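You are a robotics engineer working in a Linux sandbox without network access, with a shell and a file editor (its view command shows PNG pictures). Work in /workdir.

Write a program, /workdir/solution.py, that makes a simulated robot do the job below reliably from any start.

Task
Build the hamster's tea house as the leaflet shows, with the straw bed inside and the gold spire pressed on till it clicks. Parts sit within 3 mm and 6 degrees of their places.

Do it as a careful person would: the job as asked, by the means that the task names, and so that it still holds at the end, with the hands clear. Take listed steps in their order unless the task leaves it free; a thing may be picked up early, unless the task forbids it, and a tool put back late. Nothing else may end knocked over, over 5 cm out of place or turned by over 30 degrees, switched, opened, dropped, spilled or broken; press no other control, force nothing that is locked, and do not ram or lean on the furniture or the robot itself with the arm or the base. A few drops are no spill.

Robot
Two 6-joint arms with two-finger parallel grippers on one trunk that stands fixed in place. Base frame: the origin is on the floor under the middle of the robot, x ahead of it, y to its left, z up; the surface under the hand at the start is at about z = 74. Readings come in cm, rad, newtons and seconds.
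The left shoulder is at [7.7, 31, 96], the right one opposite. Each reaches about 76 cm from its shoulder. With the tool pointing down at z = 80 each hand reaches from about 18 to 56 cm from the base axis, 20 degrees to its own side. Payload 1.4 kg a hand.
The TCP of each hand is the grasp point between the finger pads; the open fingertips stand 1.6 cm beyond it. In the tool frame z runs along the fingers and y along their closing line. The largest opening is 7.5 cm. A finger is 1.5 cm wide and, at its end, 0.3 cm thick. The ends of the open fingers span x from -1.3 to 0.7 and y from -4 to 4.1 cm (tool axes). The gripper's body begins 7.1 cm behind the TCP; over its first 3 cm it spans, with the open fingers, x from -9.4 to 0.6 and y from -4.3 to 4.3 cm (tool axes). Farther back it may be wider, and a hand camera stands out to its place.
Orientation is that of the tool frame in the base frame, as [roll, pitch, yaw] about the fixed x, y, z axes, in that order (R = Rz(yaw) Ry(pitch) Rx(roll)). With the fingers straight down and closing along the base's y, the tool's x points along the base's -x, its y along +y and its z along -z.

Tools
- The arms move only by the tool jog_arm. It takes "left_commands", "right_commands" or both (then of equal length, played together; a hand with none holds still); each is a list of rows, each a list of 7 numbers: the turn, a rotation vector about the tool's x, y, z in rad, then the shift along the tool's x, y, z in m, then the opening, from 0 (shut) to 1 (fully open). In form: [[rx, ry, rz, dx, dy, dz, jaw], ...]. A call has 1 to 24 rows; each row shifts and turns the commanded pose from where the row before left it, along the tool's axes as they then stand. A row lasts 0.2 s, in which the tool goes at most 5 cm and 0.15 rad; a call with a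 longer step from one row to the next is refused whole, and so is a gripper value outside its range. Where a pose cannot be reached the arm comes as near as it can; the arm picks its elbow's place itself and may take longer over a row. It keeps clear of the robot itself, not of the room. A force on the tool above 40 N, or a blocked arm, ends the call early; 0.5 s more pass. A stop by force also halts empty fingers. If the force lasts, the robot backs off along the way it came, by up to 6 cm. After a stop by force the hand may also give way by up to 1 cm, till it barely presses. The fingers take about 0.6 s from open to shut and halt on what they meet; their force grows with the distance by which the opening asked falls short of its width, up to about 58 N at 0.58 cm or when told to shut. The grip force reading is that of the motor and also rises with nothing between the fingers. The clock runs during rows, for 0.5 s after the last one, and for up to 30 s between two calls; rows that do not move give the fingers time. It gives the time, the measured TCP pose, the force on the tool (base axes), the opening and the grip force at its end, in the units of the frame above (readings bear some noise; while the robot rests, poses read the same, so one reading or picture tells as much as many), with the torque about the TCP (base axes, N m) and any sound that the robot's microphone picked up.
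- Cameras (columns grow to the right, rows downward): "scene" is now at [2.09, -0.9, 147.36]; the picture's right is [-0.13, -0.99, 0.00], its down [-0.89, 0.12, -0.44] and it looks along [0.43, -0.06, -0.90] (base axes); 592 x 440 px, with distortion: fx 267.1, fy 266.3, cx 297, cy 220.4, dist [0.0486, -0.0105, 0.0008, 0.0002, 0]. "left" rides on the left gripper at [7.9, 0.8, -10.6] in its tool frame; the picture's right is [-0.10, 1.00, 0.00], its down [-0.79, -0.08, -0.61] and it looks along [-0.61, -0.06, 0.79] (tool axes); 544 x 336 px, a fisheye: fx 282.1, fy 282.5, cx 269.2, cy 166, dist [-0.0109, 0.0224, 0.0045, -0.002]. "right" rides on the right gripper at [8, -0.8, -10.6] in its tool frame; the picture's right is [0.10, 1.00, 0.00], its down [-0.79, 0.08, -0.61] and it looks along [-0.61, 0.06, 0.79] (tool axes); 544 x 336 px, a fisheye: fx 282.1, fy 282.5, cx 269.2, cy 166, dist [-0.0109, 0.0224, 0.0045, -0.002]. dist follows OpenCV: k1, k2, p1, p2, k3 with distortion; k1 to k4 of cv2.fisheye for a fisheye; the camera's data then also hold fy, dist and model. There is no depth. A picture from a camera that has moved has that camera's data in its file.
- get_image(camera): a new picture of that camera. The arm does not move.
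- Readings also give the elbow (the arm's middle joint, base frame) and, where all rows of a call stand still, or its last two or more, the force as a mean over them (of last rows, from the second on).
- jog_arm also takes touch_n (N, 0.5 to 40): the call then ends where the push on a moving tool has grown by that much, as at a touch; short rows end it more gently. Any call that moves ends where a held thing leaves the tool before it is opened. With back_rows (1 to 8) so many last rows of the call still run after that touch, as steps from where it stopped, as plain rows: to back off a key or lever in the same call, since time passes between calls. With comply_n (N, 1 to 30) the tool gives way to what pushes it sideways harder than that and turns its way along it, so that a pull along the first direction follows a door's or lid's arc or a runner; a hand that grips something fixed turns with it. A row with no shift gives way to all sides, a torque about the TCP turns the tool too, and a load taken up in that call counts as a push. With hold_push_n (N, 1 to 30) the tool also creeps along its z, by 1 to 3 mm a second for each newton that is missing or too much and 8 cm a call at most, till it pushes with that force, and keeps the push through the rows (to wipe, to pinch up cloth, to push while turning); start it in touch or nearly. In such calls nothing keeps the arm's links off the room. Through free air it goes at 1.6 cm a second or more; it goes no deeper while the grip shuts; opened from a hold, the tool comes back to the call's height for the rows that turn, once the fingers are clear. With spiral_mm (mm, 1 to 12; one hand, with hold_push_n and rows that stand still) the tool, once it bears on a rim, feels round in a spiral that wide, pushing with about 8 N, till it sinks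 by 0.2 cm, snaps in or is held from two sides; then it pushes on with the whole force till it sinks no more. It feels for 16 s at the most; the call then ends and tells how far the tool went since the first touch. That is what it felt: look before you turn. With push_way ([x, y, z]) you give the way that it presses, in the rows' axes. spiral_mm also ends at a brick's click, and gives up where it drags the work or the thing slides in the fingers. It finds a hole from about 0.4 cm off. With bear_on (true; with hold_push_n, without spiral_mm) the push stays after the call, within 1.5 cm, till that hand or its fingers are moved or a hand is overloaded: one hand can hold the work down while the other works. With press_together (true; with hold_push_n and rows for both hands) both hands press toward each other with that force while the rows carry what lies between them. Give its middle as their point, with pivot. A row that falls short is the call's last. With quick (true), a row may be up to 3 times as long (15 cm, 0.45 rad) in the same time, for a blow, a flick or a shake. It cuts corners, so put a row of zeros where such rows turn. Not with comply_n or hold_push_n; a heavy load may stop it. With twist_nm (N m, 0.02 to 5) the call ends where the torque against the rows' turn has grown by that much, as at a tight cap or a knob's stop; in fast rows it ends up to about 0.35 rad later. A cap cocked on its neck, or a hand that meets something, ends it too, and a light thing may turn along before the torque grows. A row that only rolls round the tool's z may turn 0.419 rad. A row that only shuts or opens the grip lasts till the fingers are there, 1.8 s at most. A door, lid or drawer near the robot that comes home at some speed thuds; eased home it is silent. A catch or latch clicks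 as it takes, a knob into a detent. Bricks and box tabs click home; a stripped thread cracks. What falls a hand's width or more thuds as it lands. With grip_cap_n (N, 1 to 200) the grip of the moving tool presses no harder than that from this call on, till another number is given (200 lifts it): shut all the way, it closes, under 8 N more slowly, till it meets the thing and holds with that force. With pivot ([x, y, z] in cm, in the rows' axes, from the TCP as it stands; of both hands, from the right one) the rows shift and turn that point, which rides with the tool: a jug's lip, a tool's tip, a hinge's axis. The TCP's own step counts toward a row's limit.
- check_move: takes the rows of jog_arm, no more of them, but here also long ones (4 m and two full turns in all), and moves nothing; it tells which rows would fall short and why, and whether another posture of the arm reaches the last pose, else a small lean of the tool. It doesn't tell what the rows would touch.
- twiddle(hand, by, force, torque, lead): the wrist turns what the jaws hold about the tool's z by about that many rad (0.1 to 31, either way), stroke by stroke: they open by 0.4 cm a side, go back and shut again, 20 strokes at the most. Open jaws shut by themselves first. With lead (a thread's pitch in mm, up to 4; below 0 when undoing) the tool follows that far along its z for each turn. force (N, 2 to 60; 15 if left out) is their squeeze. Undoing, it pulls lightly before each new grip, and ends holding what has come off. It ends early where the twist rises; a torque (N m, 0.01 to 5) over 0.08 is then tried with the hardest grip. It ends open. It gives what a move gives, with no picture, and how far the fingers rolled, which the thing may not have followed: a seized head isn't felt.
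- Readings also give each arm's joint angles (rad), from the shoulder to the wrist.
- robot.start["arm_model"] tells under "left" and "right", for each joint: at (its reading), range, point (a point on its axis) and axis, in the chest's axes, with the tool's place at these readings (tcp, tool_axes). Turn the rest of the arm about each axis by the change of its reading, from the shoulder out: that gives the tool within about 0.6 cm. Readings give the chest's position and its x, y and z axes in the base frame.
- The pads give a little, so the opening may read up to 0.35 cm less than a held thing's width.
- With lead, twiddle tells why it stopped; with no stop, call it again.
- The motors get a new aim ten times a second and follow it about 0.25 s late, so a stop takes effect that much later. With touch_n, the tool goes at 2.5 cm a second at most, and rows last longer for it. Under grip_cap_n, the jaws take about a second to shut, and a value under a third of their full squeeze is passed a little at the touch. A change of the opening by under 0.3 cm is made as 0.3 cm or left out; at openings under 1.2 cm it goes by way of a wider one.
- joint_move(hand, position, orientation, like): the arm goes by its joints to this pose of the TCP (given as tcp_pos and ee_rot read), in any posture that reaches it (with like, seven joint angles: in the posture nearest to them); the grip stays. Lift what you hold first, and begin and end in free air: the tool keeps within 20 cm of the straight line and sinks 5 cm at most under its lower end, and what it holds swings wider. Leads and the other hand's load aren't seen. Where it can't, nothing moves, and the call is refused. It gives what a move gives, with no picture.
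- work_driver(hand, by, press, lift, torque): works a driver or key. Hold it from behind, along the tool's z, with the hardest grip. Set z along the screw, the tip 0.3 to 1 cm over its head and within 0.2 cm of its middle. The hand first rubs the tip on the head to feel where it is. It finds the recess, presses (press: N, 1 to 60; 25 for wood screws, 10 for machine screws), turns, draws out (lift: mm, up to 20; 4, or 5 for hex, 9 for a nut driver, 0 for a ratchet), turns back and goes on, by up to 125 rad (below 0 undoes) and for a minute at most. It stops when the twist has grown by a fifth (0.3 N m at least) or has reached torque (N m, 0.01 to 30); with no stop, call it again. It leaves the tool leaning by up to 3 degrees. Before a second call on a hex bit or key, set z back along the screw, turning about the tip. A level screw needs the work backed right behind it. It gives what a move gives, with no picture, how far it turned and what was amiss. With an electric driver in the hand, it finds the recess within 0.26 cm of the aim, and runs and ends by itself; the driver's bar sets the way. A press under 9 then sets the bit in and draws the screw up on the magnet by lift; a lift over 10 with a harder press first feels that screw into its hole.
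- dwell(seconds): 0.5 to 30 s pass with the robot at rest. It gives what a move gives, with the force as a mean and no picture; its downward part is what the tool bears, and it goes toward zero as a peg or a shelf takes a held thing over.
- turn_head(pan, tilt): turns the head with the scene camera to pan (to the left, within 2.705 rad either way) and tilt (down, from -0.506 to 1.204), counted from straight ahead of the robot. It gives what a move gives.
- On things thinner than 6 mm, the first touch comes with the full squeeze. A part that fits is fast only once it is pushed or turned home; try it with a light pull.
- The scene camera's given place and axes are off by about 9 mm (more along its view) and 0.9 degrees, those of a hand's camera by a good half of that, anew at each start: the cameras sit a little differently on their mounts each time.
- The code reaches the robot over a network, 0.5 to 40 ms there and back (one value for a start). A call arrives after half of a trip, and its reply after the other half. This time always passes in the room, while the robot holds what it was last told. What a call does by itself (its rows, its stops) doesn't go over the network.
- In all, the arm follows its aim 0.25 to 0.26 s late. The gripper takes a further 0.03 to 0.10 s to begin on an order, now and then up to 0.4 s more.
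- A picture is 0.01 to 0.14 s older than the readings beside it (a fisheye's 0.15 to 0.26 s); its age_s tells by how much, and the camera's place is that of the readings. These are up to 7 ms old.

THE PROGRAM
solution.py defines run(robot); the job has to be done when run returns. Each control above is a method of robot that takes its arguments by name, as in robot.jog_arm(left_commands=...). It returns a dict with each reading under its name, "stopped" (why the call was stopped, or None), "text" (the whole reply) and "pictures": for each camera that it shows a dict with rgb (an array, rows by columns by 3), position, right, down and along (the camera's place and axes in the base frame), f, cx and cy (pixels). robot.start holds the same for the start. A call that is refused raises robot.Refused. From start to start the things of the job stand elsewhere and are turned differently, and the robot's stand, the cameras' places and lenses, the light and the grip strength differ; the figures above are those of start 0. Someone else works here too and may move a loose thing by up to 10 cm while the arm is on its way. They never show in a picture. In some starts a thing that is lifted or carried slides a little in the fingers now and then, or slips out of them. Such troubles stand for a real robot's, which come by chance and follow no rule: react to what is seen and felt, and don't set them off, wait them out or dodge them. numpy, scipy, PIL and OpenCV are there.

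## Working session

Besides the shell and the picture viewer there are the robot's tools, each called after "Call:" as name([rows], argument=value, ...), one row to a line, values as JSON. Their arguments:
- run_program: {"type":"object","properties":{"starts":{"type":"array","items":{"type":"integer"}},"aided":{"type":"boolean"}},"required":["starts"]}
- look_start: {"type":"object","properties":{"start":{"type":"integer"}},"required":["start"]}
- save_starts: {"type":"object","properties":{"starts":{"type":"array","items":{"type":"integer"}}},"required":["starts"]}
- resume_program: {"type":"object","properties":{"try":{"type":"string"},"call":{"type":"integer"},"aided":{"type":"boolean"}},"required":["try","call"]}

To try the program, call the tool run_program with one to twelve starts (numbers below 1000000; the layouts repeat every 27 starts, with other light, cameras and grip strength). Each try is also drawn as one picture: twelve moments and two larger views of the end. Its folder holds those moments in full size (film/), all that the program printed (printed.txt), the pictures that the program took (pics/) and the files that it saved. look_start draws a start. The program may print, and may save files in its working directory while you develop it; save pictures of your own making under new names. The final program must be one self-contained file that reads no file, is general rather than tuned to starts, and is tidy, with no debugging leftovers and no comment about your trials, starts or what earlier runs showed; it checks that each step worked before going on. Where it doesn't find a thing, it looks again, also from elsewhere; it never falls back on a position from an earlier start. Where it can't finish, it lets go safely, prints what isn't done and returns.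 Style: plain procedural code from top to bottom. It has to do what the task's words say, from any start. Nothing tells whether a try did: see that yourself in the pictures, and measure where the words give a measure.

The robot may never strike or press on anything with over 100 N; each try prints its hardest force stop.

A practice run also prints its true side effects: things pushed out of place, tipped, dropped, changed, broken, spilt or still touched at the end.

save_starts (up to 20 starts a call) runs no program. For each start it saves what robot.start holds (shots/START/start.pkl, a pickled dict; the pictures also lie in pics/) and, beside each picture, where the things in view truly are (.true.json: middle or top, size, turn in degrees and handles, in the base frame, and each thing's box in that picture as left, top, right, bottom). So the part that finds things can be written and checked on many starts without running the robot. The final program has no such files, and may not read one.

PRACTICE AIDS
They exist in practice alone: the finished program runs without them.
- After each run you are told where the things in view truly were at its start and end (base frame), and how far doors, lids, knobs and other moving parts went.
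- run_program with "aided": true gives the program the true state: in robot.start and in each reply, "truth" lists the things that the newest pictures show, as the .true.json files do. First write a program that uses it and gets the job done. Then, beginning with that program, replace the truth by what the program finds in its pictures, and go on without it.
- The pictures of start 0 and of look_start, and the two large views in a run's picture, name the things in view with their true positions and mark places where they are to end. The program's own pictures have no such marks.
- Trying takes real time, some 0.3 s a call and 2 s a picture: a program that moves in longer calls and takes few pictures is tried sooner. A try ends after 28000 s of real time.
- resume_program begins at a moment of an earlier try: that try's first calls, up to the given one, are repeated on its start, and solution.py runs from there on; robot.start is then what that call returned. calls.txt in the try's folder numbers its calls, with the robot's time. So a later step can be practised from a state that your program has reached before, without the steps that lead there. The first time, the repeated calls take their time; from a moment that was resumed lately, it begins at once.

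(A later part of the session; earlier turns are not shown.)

```bash
cd /workdir && cat src/p7*.py src/p8*.py src/p9*.py x2.py last.py ed.py
```

```text
# ---------------------------------------------------------------- picking up

def spot(view, part):
    """Takes a part's place from a picture, if it shows there."""
    before = part['R'], part['t']
    if find_in(view, part) > 0.4:
        return True
    part['R'], part['t'] = before
    return False


def recheck(arm, part):
    """Looks at a part from the hand over it. Tells whether it is to be seen."""
    if part['fixed']:
        return look([arm], part, leeway((0.08, 0.15, 0.03), (1, 3, 2)), part['t'] + 0.5 * Z)[1] > 0.35
    views, share = look([arm], part, resting_spread(part, 0.3, 4), middle_of(part))
    if part.get('seen') and share > 0.55:
        return True
    part['seen'] = spot(views[0], part)
    return part['seen']


def approach(part, seats):
    """Brings a hand over the part and looks, till the part lies as the grip was planned for."""
    for _ in range(5):
        plan = plan_grip(S['arms'], part, seats)
        if plan is None:
            raise Trouble('there is no way to grip the ' + part['kind']['name'])
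        arm, before = plan['arm'], chain(world(part), plan['hold'])
        log('plan', arm['name'], plan['cost'], 'open', plan['opening'], 'lean', degrees_between(before[0][:, 2], -Z), show(before))  #D
        travel(arm, lifted(before, 4))
        set_jaws(arm, plan['opening'])
        if not recheck(arm, part):
            raise Trouble('the %s is not where it was' % part['kind']['name'])
        pose = nearest_turn(part, plan['hold'], before)
        moved = difference(pose, before, FINGER_END * Z)
        if np.linalg.norm(moved[:3]) < 0.7 and np.linalg.norm(moved[3:]) < 0.12:
            return plan
    raise Trouble('the %s does not lie still' % part['kind']['name'])


def nearest_turn(part, hold, pose):
    """Renames the part's like sides so that the hold comes nearest to a pose of the tool. Gives the hold's pose."""
    turns = part['kind']['turns']
    part['R'] = max((part['R'] @ rz(2 * np.pi * k / turns) for k in range(turns)), key=lambda R: np.trace(R @ hold[0] @ pose[0].T))
    return chain(world(part), hold)


def in_hand(part):
    """How a held part may have shifted between the pads, and round which point."""
    return leeway((0.2, 0.04, 0.2), (0.8, 4, 3 if part['kind'] is TOP_ROOF else 0.8)), Z


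def holding(arm):
    return -0.45 < arm['gap'] - arm['width'] < 0.25 and arm['gap'] > 0.12


def grasp(part, plan):
    """Goes down on the part and shuts the fingers, which square it up between them."""
    arm, goal = plan['arm'], chain(world(part), plan['hold'])
    glide(arm, lifted(goal, 0.5), 1.0)
    trim(arm, goal, FINGER_END * Z, (0.1, 0.12, 1.5, 1.5), 12)
    log('grasp miss', difference(goal, world(arm['tool']), FINGER_END * Z))  #D
    arm['width'] = plan['width']
    set_jaws(arm, 0, grip_cap_n=20 if part['kind'] is BED else 35)
    log('gap', arm['gap'], 'force', S['reply'][arm['name'] + '_grip_force'])  #D
    if not holding(arm):
        raise Trouble('the fingers have missed the ' + part['kind']['name'])
    attach(part, arm['tool'])
    point = part['R'] @ plan['point'] + part['t']
    part['R'] = rotm(np.cross(part['R'] @ plan['hold'][0][:, 1], Y)) @ part['R']
    part['t'] = point * [1, 0, 1] - part['R'] @ plan['point']
    arm['held'], part['fixed'] = part, False


def pick(part, seats):
    plan = approach(part, seats)
    arm = plan['arm']
    grasp(part, plan)
    glide(arm, lifted(world(arm['tool']), 3.5), 0.5)
    if not holding(arm):
        raise Trouble('the %s has not come up with the hand' % part['kind']['name'])
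    return arm, plan['seat']
# ---------------------------------------------------------------- putting in place

SHOULDER = np.eye(6)[1]


def over(arm, seat, height=0.0):
    """The tool's pose that has the held part at this height over the seat."""
    return chain(lifted(seat, height), undo((arm['held']['R'], arm['held']['t'])))


def lead_point(arm):
    """The point of the held part that meets the seat first, in the tool's frame."""
    return arm['held']['R'] @ arm['held']['kind']['entry'] + arm['held']['t']


def watch(arm, seat):
    """Brings the other hand to where its camera sees the held part go into the seat, across the holder's own view."""
    part, watcher = arm['held'], other(arm)
    sort, here = part['kind'], world(arm['tool'])
    poses = [over(arm, seat, height) for height in (0, sort['depth'] + 2.5)]
    entry = seat[1] + sort['entry'] + sort['depth'] * Z
    points = entry + np.array([[x, y, z] for x in (-1, 1) for y in (-1, 1) for z in (0.3, 1.5)]) * [sort['span'], sort['span'], 1]
    hand = [piece for piece in arm['fingers'] + arm['body']]
    pose = viewpoint(watcher, points, obstacles(part) + hand, (24, 28, 33, 39), (35, 25, 45, 55),
                     entry - world(arm['eye'])[1], [joints_for(arm, pose)[0] for pose in poses])
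    log('watch', pose and show(pose))  #D
    if pose is None:
        return [arm]
    travel(watcher, pose)
    return [arm, watcher]


def line_up(arm, arms, seat):
    """Brings the held part just over its seat, as the cameras see it, on the arc by which the shoulder will lower it."""
    part = arm['held']
    sort = part['kind']
    slack = np.array([0.06, 0.2, 1.0, np.clip(4 / sort['span'], 0.6, 2)])
    for turn in range(6):
        q, point = joints_for(arm, over(arm, seat, sort['depth'] - 0.05))[0], lead_point(arm)
        rate = difference(tool_pose(arm, q + 1e-3 * SHOULDER), tool_pose(arm, q), point)[2] * 1e3
        goal = tool_pose(arm, q + 0.5 / rate * SHOULDER)
        log('line up', turn, difference(goal, world(arm['tool']), point) * [1, 1, 1, 57, 57, 57])  #D
        if turn == 0:
            glide(arm, lifted(goal, 0.3), 0.8)
        elif not joint_step(arm, goal, point, 1.5 * slack).any():
            return
        trim(arm, goal, point, slack * [1, 1, 1.3, 1] if turn else slack * [1.6, 1, 0.7, 1])
        look(arms, part, in_hand(part)[0] * 0.4, Z, 6)


def lower(arm, seat):
    """Lets the held part down into its seat with a light push. Gives the height at which it has come to rest."""
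    sort, point = arm['held']['kind'], lead_point(arm)
    stalled, least = 0, np.inf
    while stalled < 6:
        height = -difference(over(arm, seat), world(arm['tool']), point)[2]
        stalled, least = stalled + 1 if height > least - 0.04 else 0, min(least, height)
        log('  lower', height, difference(over(arm, seat), world(arm['tool']), point) * [1, 1, 1, 57, 57, 57], 'F', S['reply'][arm['name'] + '_contact_force'])  #D
        if height < 0.06:
            break
        entering = height > sort['depth'] - 0.3
        goal = over(arm, seat, max(height - (0.35 if height > sort['depth'] - 0.8 or height < 1 else 0.8), -0.15))
        step = joint_step(arm, goal, point, (0.4, 0.1, 3, 3) if entering else (0.15, 0.1, 1.5, 1.5))
        nudge(arm, step * SHOULDER if entering else step, 2.0)
    return height


def let_go(arm):
    """Opens the fingers and takes the hand straight up."""
    part = arm['held']
    rest(arm)
    attach(part, None)
    arm['held'] = None
    set_jaws(arm, arm['width'] + 1.2)
    glide(arm, lifted(world(arm['tool']), 4), 0.8)


def place(arm, seat):
    part = arm['held']
    sort = part['kind']
    travel(arm, over(arm, seat, sort['depth'] + 2.5))
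    arms = watch(arm, seat)
    look(arms, part, *in_hand(part))
    line_up(arm, arms, seat)
    height = lower(arm, seat)
    look(arms, part, in_hand(part)[0] * 0.4, Z, 6)
    log('lowered', height, difference(seat, world(part)) * [1, 1, 1, 57, 57, 57])  #D
    let_go(arm)
    part['R'], part['t'] = seat
    look(arms, part, leeway(0.15, 2), seat[1])
    log('placed', difference(seat, world(part)) * [1, 1, 1, 57, 57, 57])  #D
    part['fixed'] = True
# ---------------------------------------------------------------- the job

def new_part(sort, at=None):
    """A part in its holder, or one that has yet to be found."""
    part = dict(node(t=(0, 0, -50) if at is None else at, model=sort['model']), kind=sort, fixed=at is not None, failures=[])
    S['things'].append(part)
    return part


def set_board(board):
    """Takes the board's pose in the robot's frame into each arm's faults."""
    R, t = undo(board)
    for arm in S['arms']:
        arm['fault'][0], arm['fault'][6:9] = rotv(R)[2], R @ arm['foot'] + t - arm['foot']
    S['room'] = [node(model=TABLE), node(model=ROOM)]
    take_readings(S['reply'])


def set_up(robot):
    S.update(robot=robot, reply=robot.start, heard='', gain={}, scene=node(),
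             arms=[new_arm(robot.start, 'left', 1), new_arm(robot.start, 'right', -1)],
             things=[dict(node(model=model), fixed=True) for model in (board_model(), floor_model())])
    S['parts'] = dict(
        bed=[new_part(BED)], posts=[new_part(POST, at) for at in POST_HOLDERS],
        paper=[new_part(LONG_WALL, PAPER_HOLDER)], doorway=[new_part(LONG_WALL, DOOR_HOLDER)],
        windows=[new_part(SHORT_WALL, at) for at in WINDOW_HOLDERS], railings=[new_part(RAIL, at) for at in RAIL_HOLDERS],
        wide_roof=[new_part(WIDE_ROOF)], storey=[new_part(STOREY)], top_roof=[new_part(TOP_ROOF)], spire=[new_part(SPIRE)])
    set_board((np.eye(3), np.array([45, 0, MAT_HEIGHT])))


def survey():
    """Finds the board, tells the hands where they are, and notes where the loose parts lie."""
    first = [make_view(S['robot'].start['pictures'][arm['name']], arm['name'], arm['eye']) for arm in S['arms']]
    for arm in S['arms']:
        anchor(arm)
        set_jaws(arm, 7.5)
        if not follow(arm, paced(straight(arm, world(arm['tool']), parked(arm)), 3.5)):
            raise Trouble('the %s arm was stopped' % arm['name'])
    for pan, tilt in ((0, 1.05), (0.3, 0.9), (-0.3, 0.9), (0, 0.7)):
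        S['robot'].turn_head(pan=pan, tilt=tilt)
        S['robot'].dwell(seconds=0.5)
        board = find_board(S['robot'].get_image(camera='scene')['pictures']['scene'])
        if board is not None:
            break
    else:
        raise Trouble('the mat with the kit is not to be seen')
    set_board(board)
    view = scene_view()
    for name in ('wide_roof', 'top_roof', 'storey', 'bed', 'spire'):
        spot(view, S['parts'][name][0])
    snap([view], outline(view, sights(), S['things'], 3), 'scene')  #D
    for arm, start_view in zip(S['arms'], first):
        travel(arm, viewpoint(arm, np.array([[0, 4 * arm['side'], DECK]]), [], (32, 35), (70, 60, 50)))
        rest(arm, 3)
        calibrate(arm, [start_view, take_view(arm['name'], arm['eye'])])
        if look([arm])[0][0]['share'] < 0.3:
            raise Trouble('the %s hand does not recognise the board' % arm['name'])
        park(arm)


def steps():
    """The leaflet's steps: a part, what it goes on (the board if nothing is named), its turn and place on that, and how deep."""
    parts = S['parts']
    todo = [(parts['bed'][0], None, 0, (MIDDLE, 0, DECK), 0.3)]
    todo += [(post, None, 0, at, 1.0) for post, at in zip(parts['posts'], POST_HOLES)]
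    todo += [(parts['paper'][0], None, 0, (BACK, 0, DECK), 7.2)]
    todo += [(wall, None, np.pi / 2, (MIDDLE, y, DECK), 7.2) for wall, y in zip(parts['windows'], (-SIDE, SIDE))]
    todo += [(parts['doorway'][0], None, 0, (FRONT, 0, DECK), 7.2)]
    todo += [(rail, None, 0, (VERANDA, y, 0.2), 1.0) for rail, y in zip(parts['railings'], (5, -5))]
    return todo + [(parts['wide_roof'][0], None, 0, (MIDDLE, 0, DECK + 7.2), 1.0),
                   (parts['storey'][0], parts['wide_roof'][0], 0, (0, 0, 1.2), 1.7),
                   (parts['top_roof'][0], parts['storey'][0], 0, (0, 0, 2.8), 0.8),
                   (parts['spire'][0], parts['top_roof'][0], 0, (0, 0, 4.2), 0.9)]


def install(part, base, yaw, at):
    seat = chain(world(base or node()), (rz(yaw), np.array(at, float)))
    place(*pick(part, seats_at(part['kind'], seat)))


def run(robot):
    cv2.setNumThreads(1)
    set_up(robot)
    survey()
    for step in steps():
        install(*step)
def run(robot):
    robot = Recorder(robot); cv2.setNumThreads(1)
    try:
        if DEV.get('resume'):
            S.update(loads(base64.b64decode(DEV['resume']))); S['robot'] = robot
        else:
            set_up(robot); survey(); S['next'] = 0
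        for k, step in list(enumerate(steps()))[S['next']:LAST]:
            S['next'] = k; checkpoint('step %d %s' % (k, step[0]['kind']['name']))
            install(*step)
        S['next'] = LAST
    except Exception: log(traceback.format_exc()); print(traceback.format_exc()[-400:])
    checkpoint('end'); flush()
LAST = 14
def edit(name):
    import glob
    return E(glob.glob('/workdir/src/%s*.py'%name)[0])
class E:
    def __init__(s,p): s.p=p; s.s=open(p).read()
    def sub(s,a,b):
        assert s.s.count(a)==1,(s.s.count(a),a); s.s=s.s.replace(a,b); return s.save()
    def span(s,a,b,new):
        i=s.s.index(a); j=s.s.index(b,i+1) if b else len(s.s); s.s=s.s[:i]+new+s.s[j:]; return s.save()
    def func(s,name,new):
        import re
        m=re.search(r'^def %s\(.*?(?=^\S|\Z)'%name,s.s,re.S|re.M) if False else None
        i=s.s.index('def %s('%name); lines=s.s[i:].split('\n'); k=1
        while k<len(lines) and (lines[k]=='' or lines[k][0]==' '): k+=1
        s.s=s.s[:i]+(new.strip('\n')+'\n\n\n' if new else '')+'\n'.join(lines[k:]); return s.save()
    def save(s): open(s.p,'w').write(s.s); return s
```

View /workdir/start0/pics/000_scene.png

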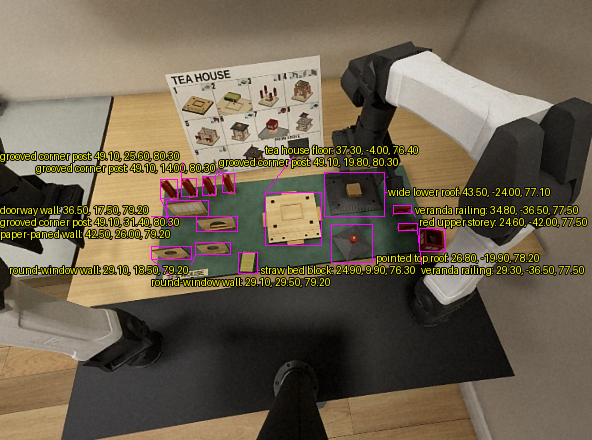

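```bash
cd /workdir; cat off.py lay.py t8.py b4.py lg.sh ov.py
```

```text
import sys,pickle,glob,json,time
import build
exec(compile(build.source(),'sol','exec'))
from show import grid
cv2.setNumThreads(1)
DEV['dir']='/workdir/v'; DEV['snaps']=False
class Start:
    class Refused(Exception): pass
    def __init__(s,n): s.start=pickle.load(open(f'shots/{n}/start.pkl','rb'))
from tl import things as truth_things
def floor_of(s):
    T=truth_things(s)
    for t in T:
        if 'floor' in t['name']: return t['centre'][:2]
    for t in T:
        if 'doorway' in t['name']: return [round(t['centre'][0]+.8,1),round(t['centre'][1]-21.5,1)]
    for t in T:
        if 'paper' in t['name']: return [round(t['centre'][0]-5.2,1),round(t['centre'][1]-30,1)]
    p=[t['centre'] for t in T if 'railing' in t['name']]
    return [round(max(c[0] for c in p)+2.5,1),round(p[0][1]+32.5,1)]
NAMES=dict(bed='straw',wide_roof='wide',storey='storey',top_roof='pointed',spire='spire')
def true_of(s,key):
    F=np.r_[floor_of(s),75.7]
    for t in truth_things(s):
        if NAMES[key] in t['name']: return np.array(t['centre'])-F,t['yaw'],t['tilt']
class Diverged(Exception): pass
def rundir(run): return glob.glob(f'/workdir/runs/{run}*')[0]
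def load_rec(run):
    d=rundir(run); rec=pickle.load(open(d+'/rec.pkl','rb'))
    files=sorted(glob.glob(d+'/pics/*.png'),key=lambda f:int(f.split('/')[-1].split('_')[0]))
    first=[f for f in files if f.split('/')[-1].startswith('000_')]; rest_=[f for f in files if f not in first]; k=0
    for n,name,kw,r in rec:
        if isinstance(r,dict):
            for c,p in r['pictures'].items():
                if name=='start': p['file']=([f for f in first if c in f.split('/')[-1]] or [None])[0]
                elif k<len(rest_):
                    while k<len(rest_)-1 and not (c in rest_[k].split('/')[-1] and np.allclose(json.load(open(rest_[k][:-3]+'json'))['position'],p['position'])): k+=1
                    p['file']=rest_[k]; k+=1
    return {n:(name,kw,r) for n,name,kw,r in rec}
def with_rgb(r):
    r=dict(r); r['pictures']={c:dict(p,rgb=cv2.imread(p['file'])[...,::-1].copy()) for c,p in r['pictures'].items() if p.get('file')}; return r
class Replay:
    class Refused(Exception): pass
    def __init__(s,run,n=0):
        s.rec=load_rec(run); s.start=with_rgb(s.rec[min(s.rec)][2]); DEV['n']=n
    def __getattr__(s,name):
        def call(**k):
            DEV['n']+=1
            if DEV['n'] not in s.rec or s.rec[DEV['n']][0]!=name: raise Diverged(DEV['n'],name)
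            r=s.rec[DEV['n']][2]
            if isinstance(r,str): raise s.Refused(r)
            return with_rgb(r)
        return call
def restore(run,n):
    S.clear(); S.update(loads(open(rundir(run)+'/ck_%04d.pkl'%n,'rb').read())); S['robot']=Replay(run,n); return S['robot']
def view_at(n):
    """the picture of call n on the present state's camera"""
    r=with_rgb(S['robot'].rec[n][2]); c,p=list(r['pictures'].items())[0]
    return make_view(p,c,S['scene'] if c=='scene' else S['arms'][c=='right']['eye'])
import types
def replay(run,n,stop,fn):
    """replays fn from checkpoint n; gives (views,lines) of the snap at call `stop`"""
    restore(run,n); got={}
    class Done(Exception): pass
    def sn(views,lines,label=''):
        if DEV['n']>=stop: got.update(views=views,lines=lines); raise Done
    g=globals(); old=g['snap']; g['snap']=sn
    try: fn()
    except Done: pass
    g['snap']=old
    return got['views'],got['lines']
def wire(im,view,things,sc,col=(0,255,255)):
    for th in things:
        R,t=world(th); m=th['model']
        for a,b in m['points'][m['edges']]:
            p=(project(view,np.linspace(a,b,6)@R.T+t)+.5)*sc-.5
            if view['lens']['model']=='fisheye': p=np.array(im.shape[1::-1])-1-p
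            cv2.polylines(im,[np.round(p*16).astype('i4')],False,col,1,cv2.LINE_AA,4)
    return im
def nextstep(): install(*steps()[S['next']])
def pts(make,g): return np.vstack([c for c,_ in make(g)])
def bundle(G,jobs,free,keys,reach=4,sig=.3,spacing=3):
    allth={id(t):t for j in jobs for t in j[1]}.values()
    L=gather(jobs,free,reach,spacing); cols=np.zeros((len(L['job']),len(keys))); cache={}
    for j,(v,things,wanted) in enumerate(jobs):
        for k,th in enumerate(things):
            m=(L['job']==j)&(L['number']==k)
            if not m.any() or 'make' not in th: continue
            if id(th['make']) not in cache:
                p0=pts(th['make'],G); cache[id(th['make'])]=[(pts(th['make'],{**G,key:G[key]+.01})-p0)/.01 for key in keys]
            e=th['model']['edges'][L['edge'][m]]; s=L['share'][m][:,None]; R=world(th)[0]
            for c,d in enumerate(cache[id(th['make'])]):
                if not d.any(): continue
                D=(d[e[:,0]]*(1-s)+d[e[:,1]]*s)@R.T
                cols[m,c]=((project(v,L['point'][m]+1e-3*D)-L['pixel'][m])*L['normal'][m]).sum(1)*1e3*sig
    L['slopes']=np.hstack([L['slopes'],cols])
    start=np.concatenate([t['step'] for t in free]+[np.zeros(len(keys))])
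    step,firm=settle(L,start,np.zeros_like(start),(reach/2,reach/3,reach/3,reach/4))
    for k,t in enumerate(free): set_step(t,(start+step)[6*k:6*k+6])
    sd=np.sqrt(np.diag(np.linalg.inv(firm)))[6*len(free):]*sig
    for c,key in enumerate(keys): G[key]+=step[6*len(free)+c]*sig
    remake(G,allth)
    print('met',L['met'][L['clear']].mean().round(3),'rms',L['miss'][L['met']].std().round(3),' '.join('%s=%.2f(%.2f)'%(k,G[k],e) for k,e in zip(keys,sd)))
    return L
def remake(G,things):
    sh={}
    for th in things:
        if 'make' in th:
            if id(th['make']) not in sh: sh[id(th['make'])]=shape(th['make'](G))
            th['model']=sh[id(th['make'])]
from off import *
def stage(s):
    """sets up layout s from the truth"""
    r=Start(s); set_up(r); F=floor_of(s)
    set_board((np.eye(3),np.r_[F,75.7]))
    for arm in S['arms']:
        arm['q']=arm['motor']=joints_for(arm,parked(arm))[0]; arm['tool']['R'],arm['tool']['t']=parked(arm)
    out={}
    for k in('wide_roof','top_roof','storey','bed','spire'):
        p=S['parts'][k][0]; T=None
        for s2 in (s%27,s%27+27):
            if s2<40 and T is None: T=true_of(s2,k)
        if T is None: out[k]=None; continue
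        c,yaw,tilt=T; sort=p['kind']; solid=[t for t in S['things'] if t is not p]
        under=ground(c,2*sort['radius']+1,solid[:1]); ring=lathe((0.8*sort['radius'],0)); slope=under(c+ring)@ring
        downhill=-unit(slope)*(np.linalg.norm(slope)>sort['radius'])*(tilt>3)
        face=min((f for f,_ in sort['rests']),key=lambda f:abs(degrees_between(Z@f,Z)-tilt))
        lay(p,rz(np.radians(yaw))@face,c,under,downhill); out[k]=(c.round(1),round(yaw),round(tilt),round(degrees_between(p['R'][:,2],Z)))
    return F,out
from lay import *
def desc(part,plan): return '%s%d/%d'%(plan['arm']['name'][0],degrees_between((world(part)[0]@plan['hold'][0])[:,2],-Z),degrees_between((plan['seat'][0]@plan['hold'][0])[:,2],-Z))
for s in map(int,sys.argv[1:]):
    F,out=stage(s); o='%2d F%s '%(s,F)
    for k in range(15):
        part,base,yaw,at,depth=steps()[k]
        seat=chain(world(base or node()),(rz(yaw),np.array(at,float))); seats=seats_at(part['kind'],seat,depth); t0=time.time(); o+=' '
        for hop in range(4):
            plan=plan_move(part,seats,2)
            if plan is None: o+='%s:NONE'%part['kind']['name'][:4]; break
            o+=desc(part,plan)
            if any(plan['seat'] is x for x in seats): break
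            o+='(%.0f)>'%plan['cost']; R,t=plan['seat'][:2]
            if 0.9<R[2,2]<.99: R=rotm(np.cross(R[:,2],Z)/np.sin(.26)*.26)@R; t=t*[1,1,0]
            part['R'],part['t']=R,t
        if plan and plan['cost']>6: o+='(%.0f)'%plan['cost']
        if time.time()-t0>3: o+='[%ds]'%(time.time()-t0)
        part['R'],part['t']=seat
    print(o,flush=True)
from off import *
G=dict(w=21,h=27,d=12.5)
def make(g): return [(np.array([[x+k,y,z] for y in(-g['w'],g['w']) for x,z in((0,0),(g['d'],g['h'])) for k in(0,.3)]),WHITE)]
jobs=[];free=[]
for s in range(0,27):
    r=Start(s); set_up(r); b=find_board(r.start['pictures']['scene']); set_board(b); cam=node(*world(S['scene'])); v=make_view(r.start['pictures']['scene'],'scene',cam)
    v['maps']={k:v['maps'][k].copy() for k in(WHITE,RED,WOOD,GREEN,HAND,BROWN)}
    L=dict(node(t=(19.5,0,-1.7),model=shape(make(G))),make=make); th=[L]+S['things'][:1]+S['parts']['posts']
    lines=fit([(v,th,[L])],[loosen(L,leeway((3,5,.01),(.1,.1,8)),L['t'])],40,3)
    print(s,show(world(L)),round(share_met(lines,th,[L]),2)); jobs.append((v,th,[L])); free.append(L)
for i in range(4): L=bundle(G,jobs,free,list(G),8 if i<2 else 4,sig=2)
for f in free: print(f['t'][:2].round(1),np.degrees(rotv(f['R'])[2]).round(0),end='; ')
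grid([overlay(jobs[j][0],L,j)[0:450,250:850] for j in (0,1,2,6,13,19)],3)
#!/bin/bash
# lg.sh RUN from to [exclude pattern]
awk -F'[][]' -v a=$2 -v b=$3 '/^\[[0-9]+\]/{on=($2+0>=a && $2+0<=b)} on' runs/$1*/log.txt | grep -v "guess\|  camera\|${4:-  miss}" | sed 's/np.float64//g; s/array//g; s/  */ /g; s/\[ /[/g; s/ \]/]/g; s/[(),]//g' | cut -c1-${5:-170}
# ov.py RUN scale ncols name[:x0,y0,x1,y1] ...   (names are prefixes after o_; coordinates in the 2x overlay)
import sys,glob,cv2
from show import grid
run=sys.argv[1]; sc=float(sys.argv[2]); ims=[]
for a in sys.argv[4:]:
    n,*c=a.split(':'); num,*rest=n.split('_')
    d=run if '/' in run else glob.glob(f'runs/{run}*')[0]
    for f in sorted(glob.glob(f"{d}/o_{int(num):04d}_{'_'.join(rest)}*.jpg")):
        im=cv2.imread(f)
        if c: x0,y0,x1,y1=map(int,c[0].split(',')); im=im[y0:y1,x0:x1]
        im=cv2.resize(im,None,fx=sc,fy=sc,interpolation=cv2.INTER_AREA if sc<1 else cv2.INTER_CUBIC)
        cv2.putText(im,f.split('o_')[-1][:-4],(5,20),0,0.6,(0,255,255),2); ims.append(im)
grid(ims,int(sys.argv[3]))
```

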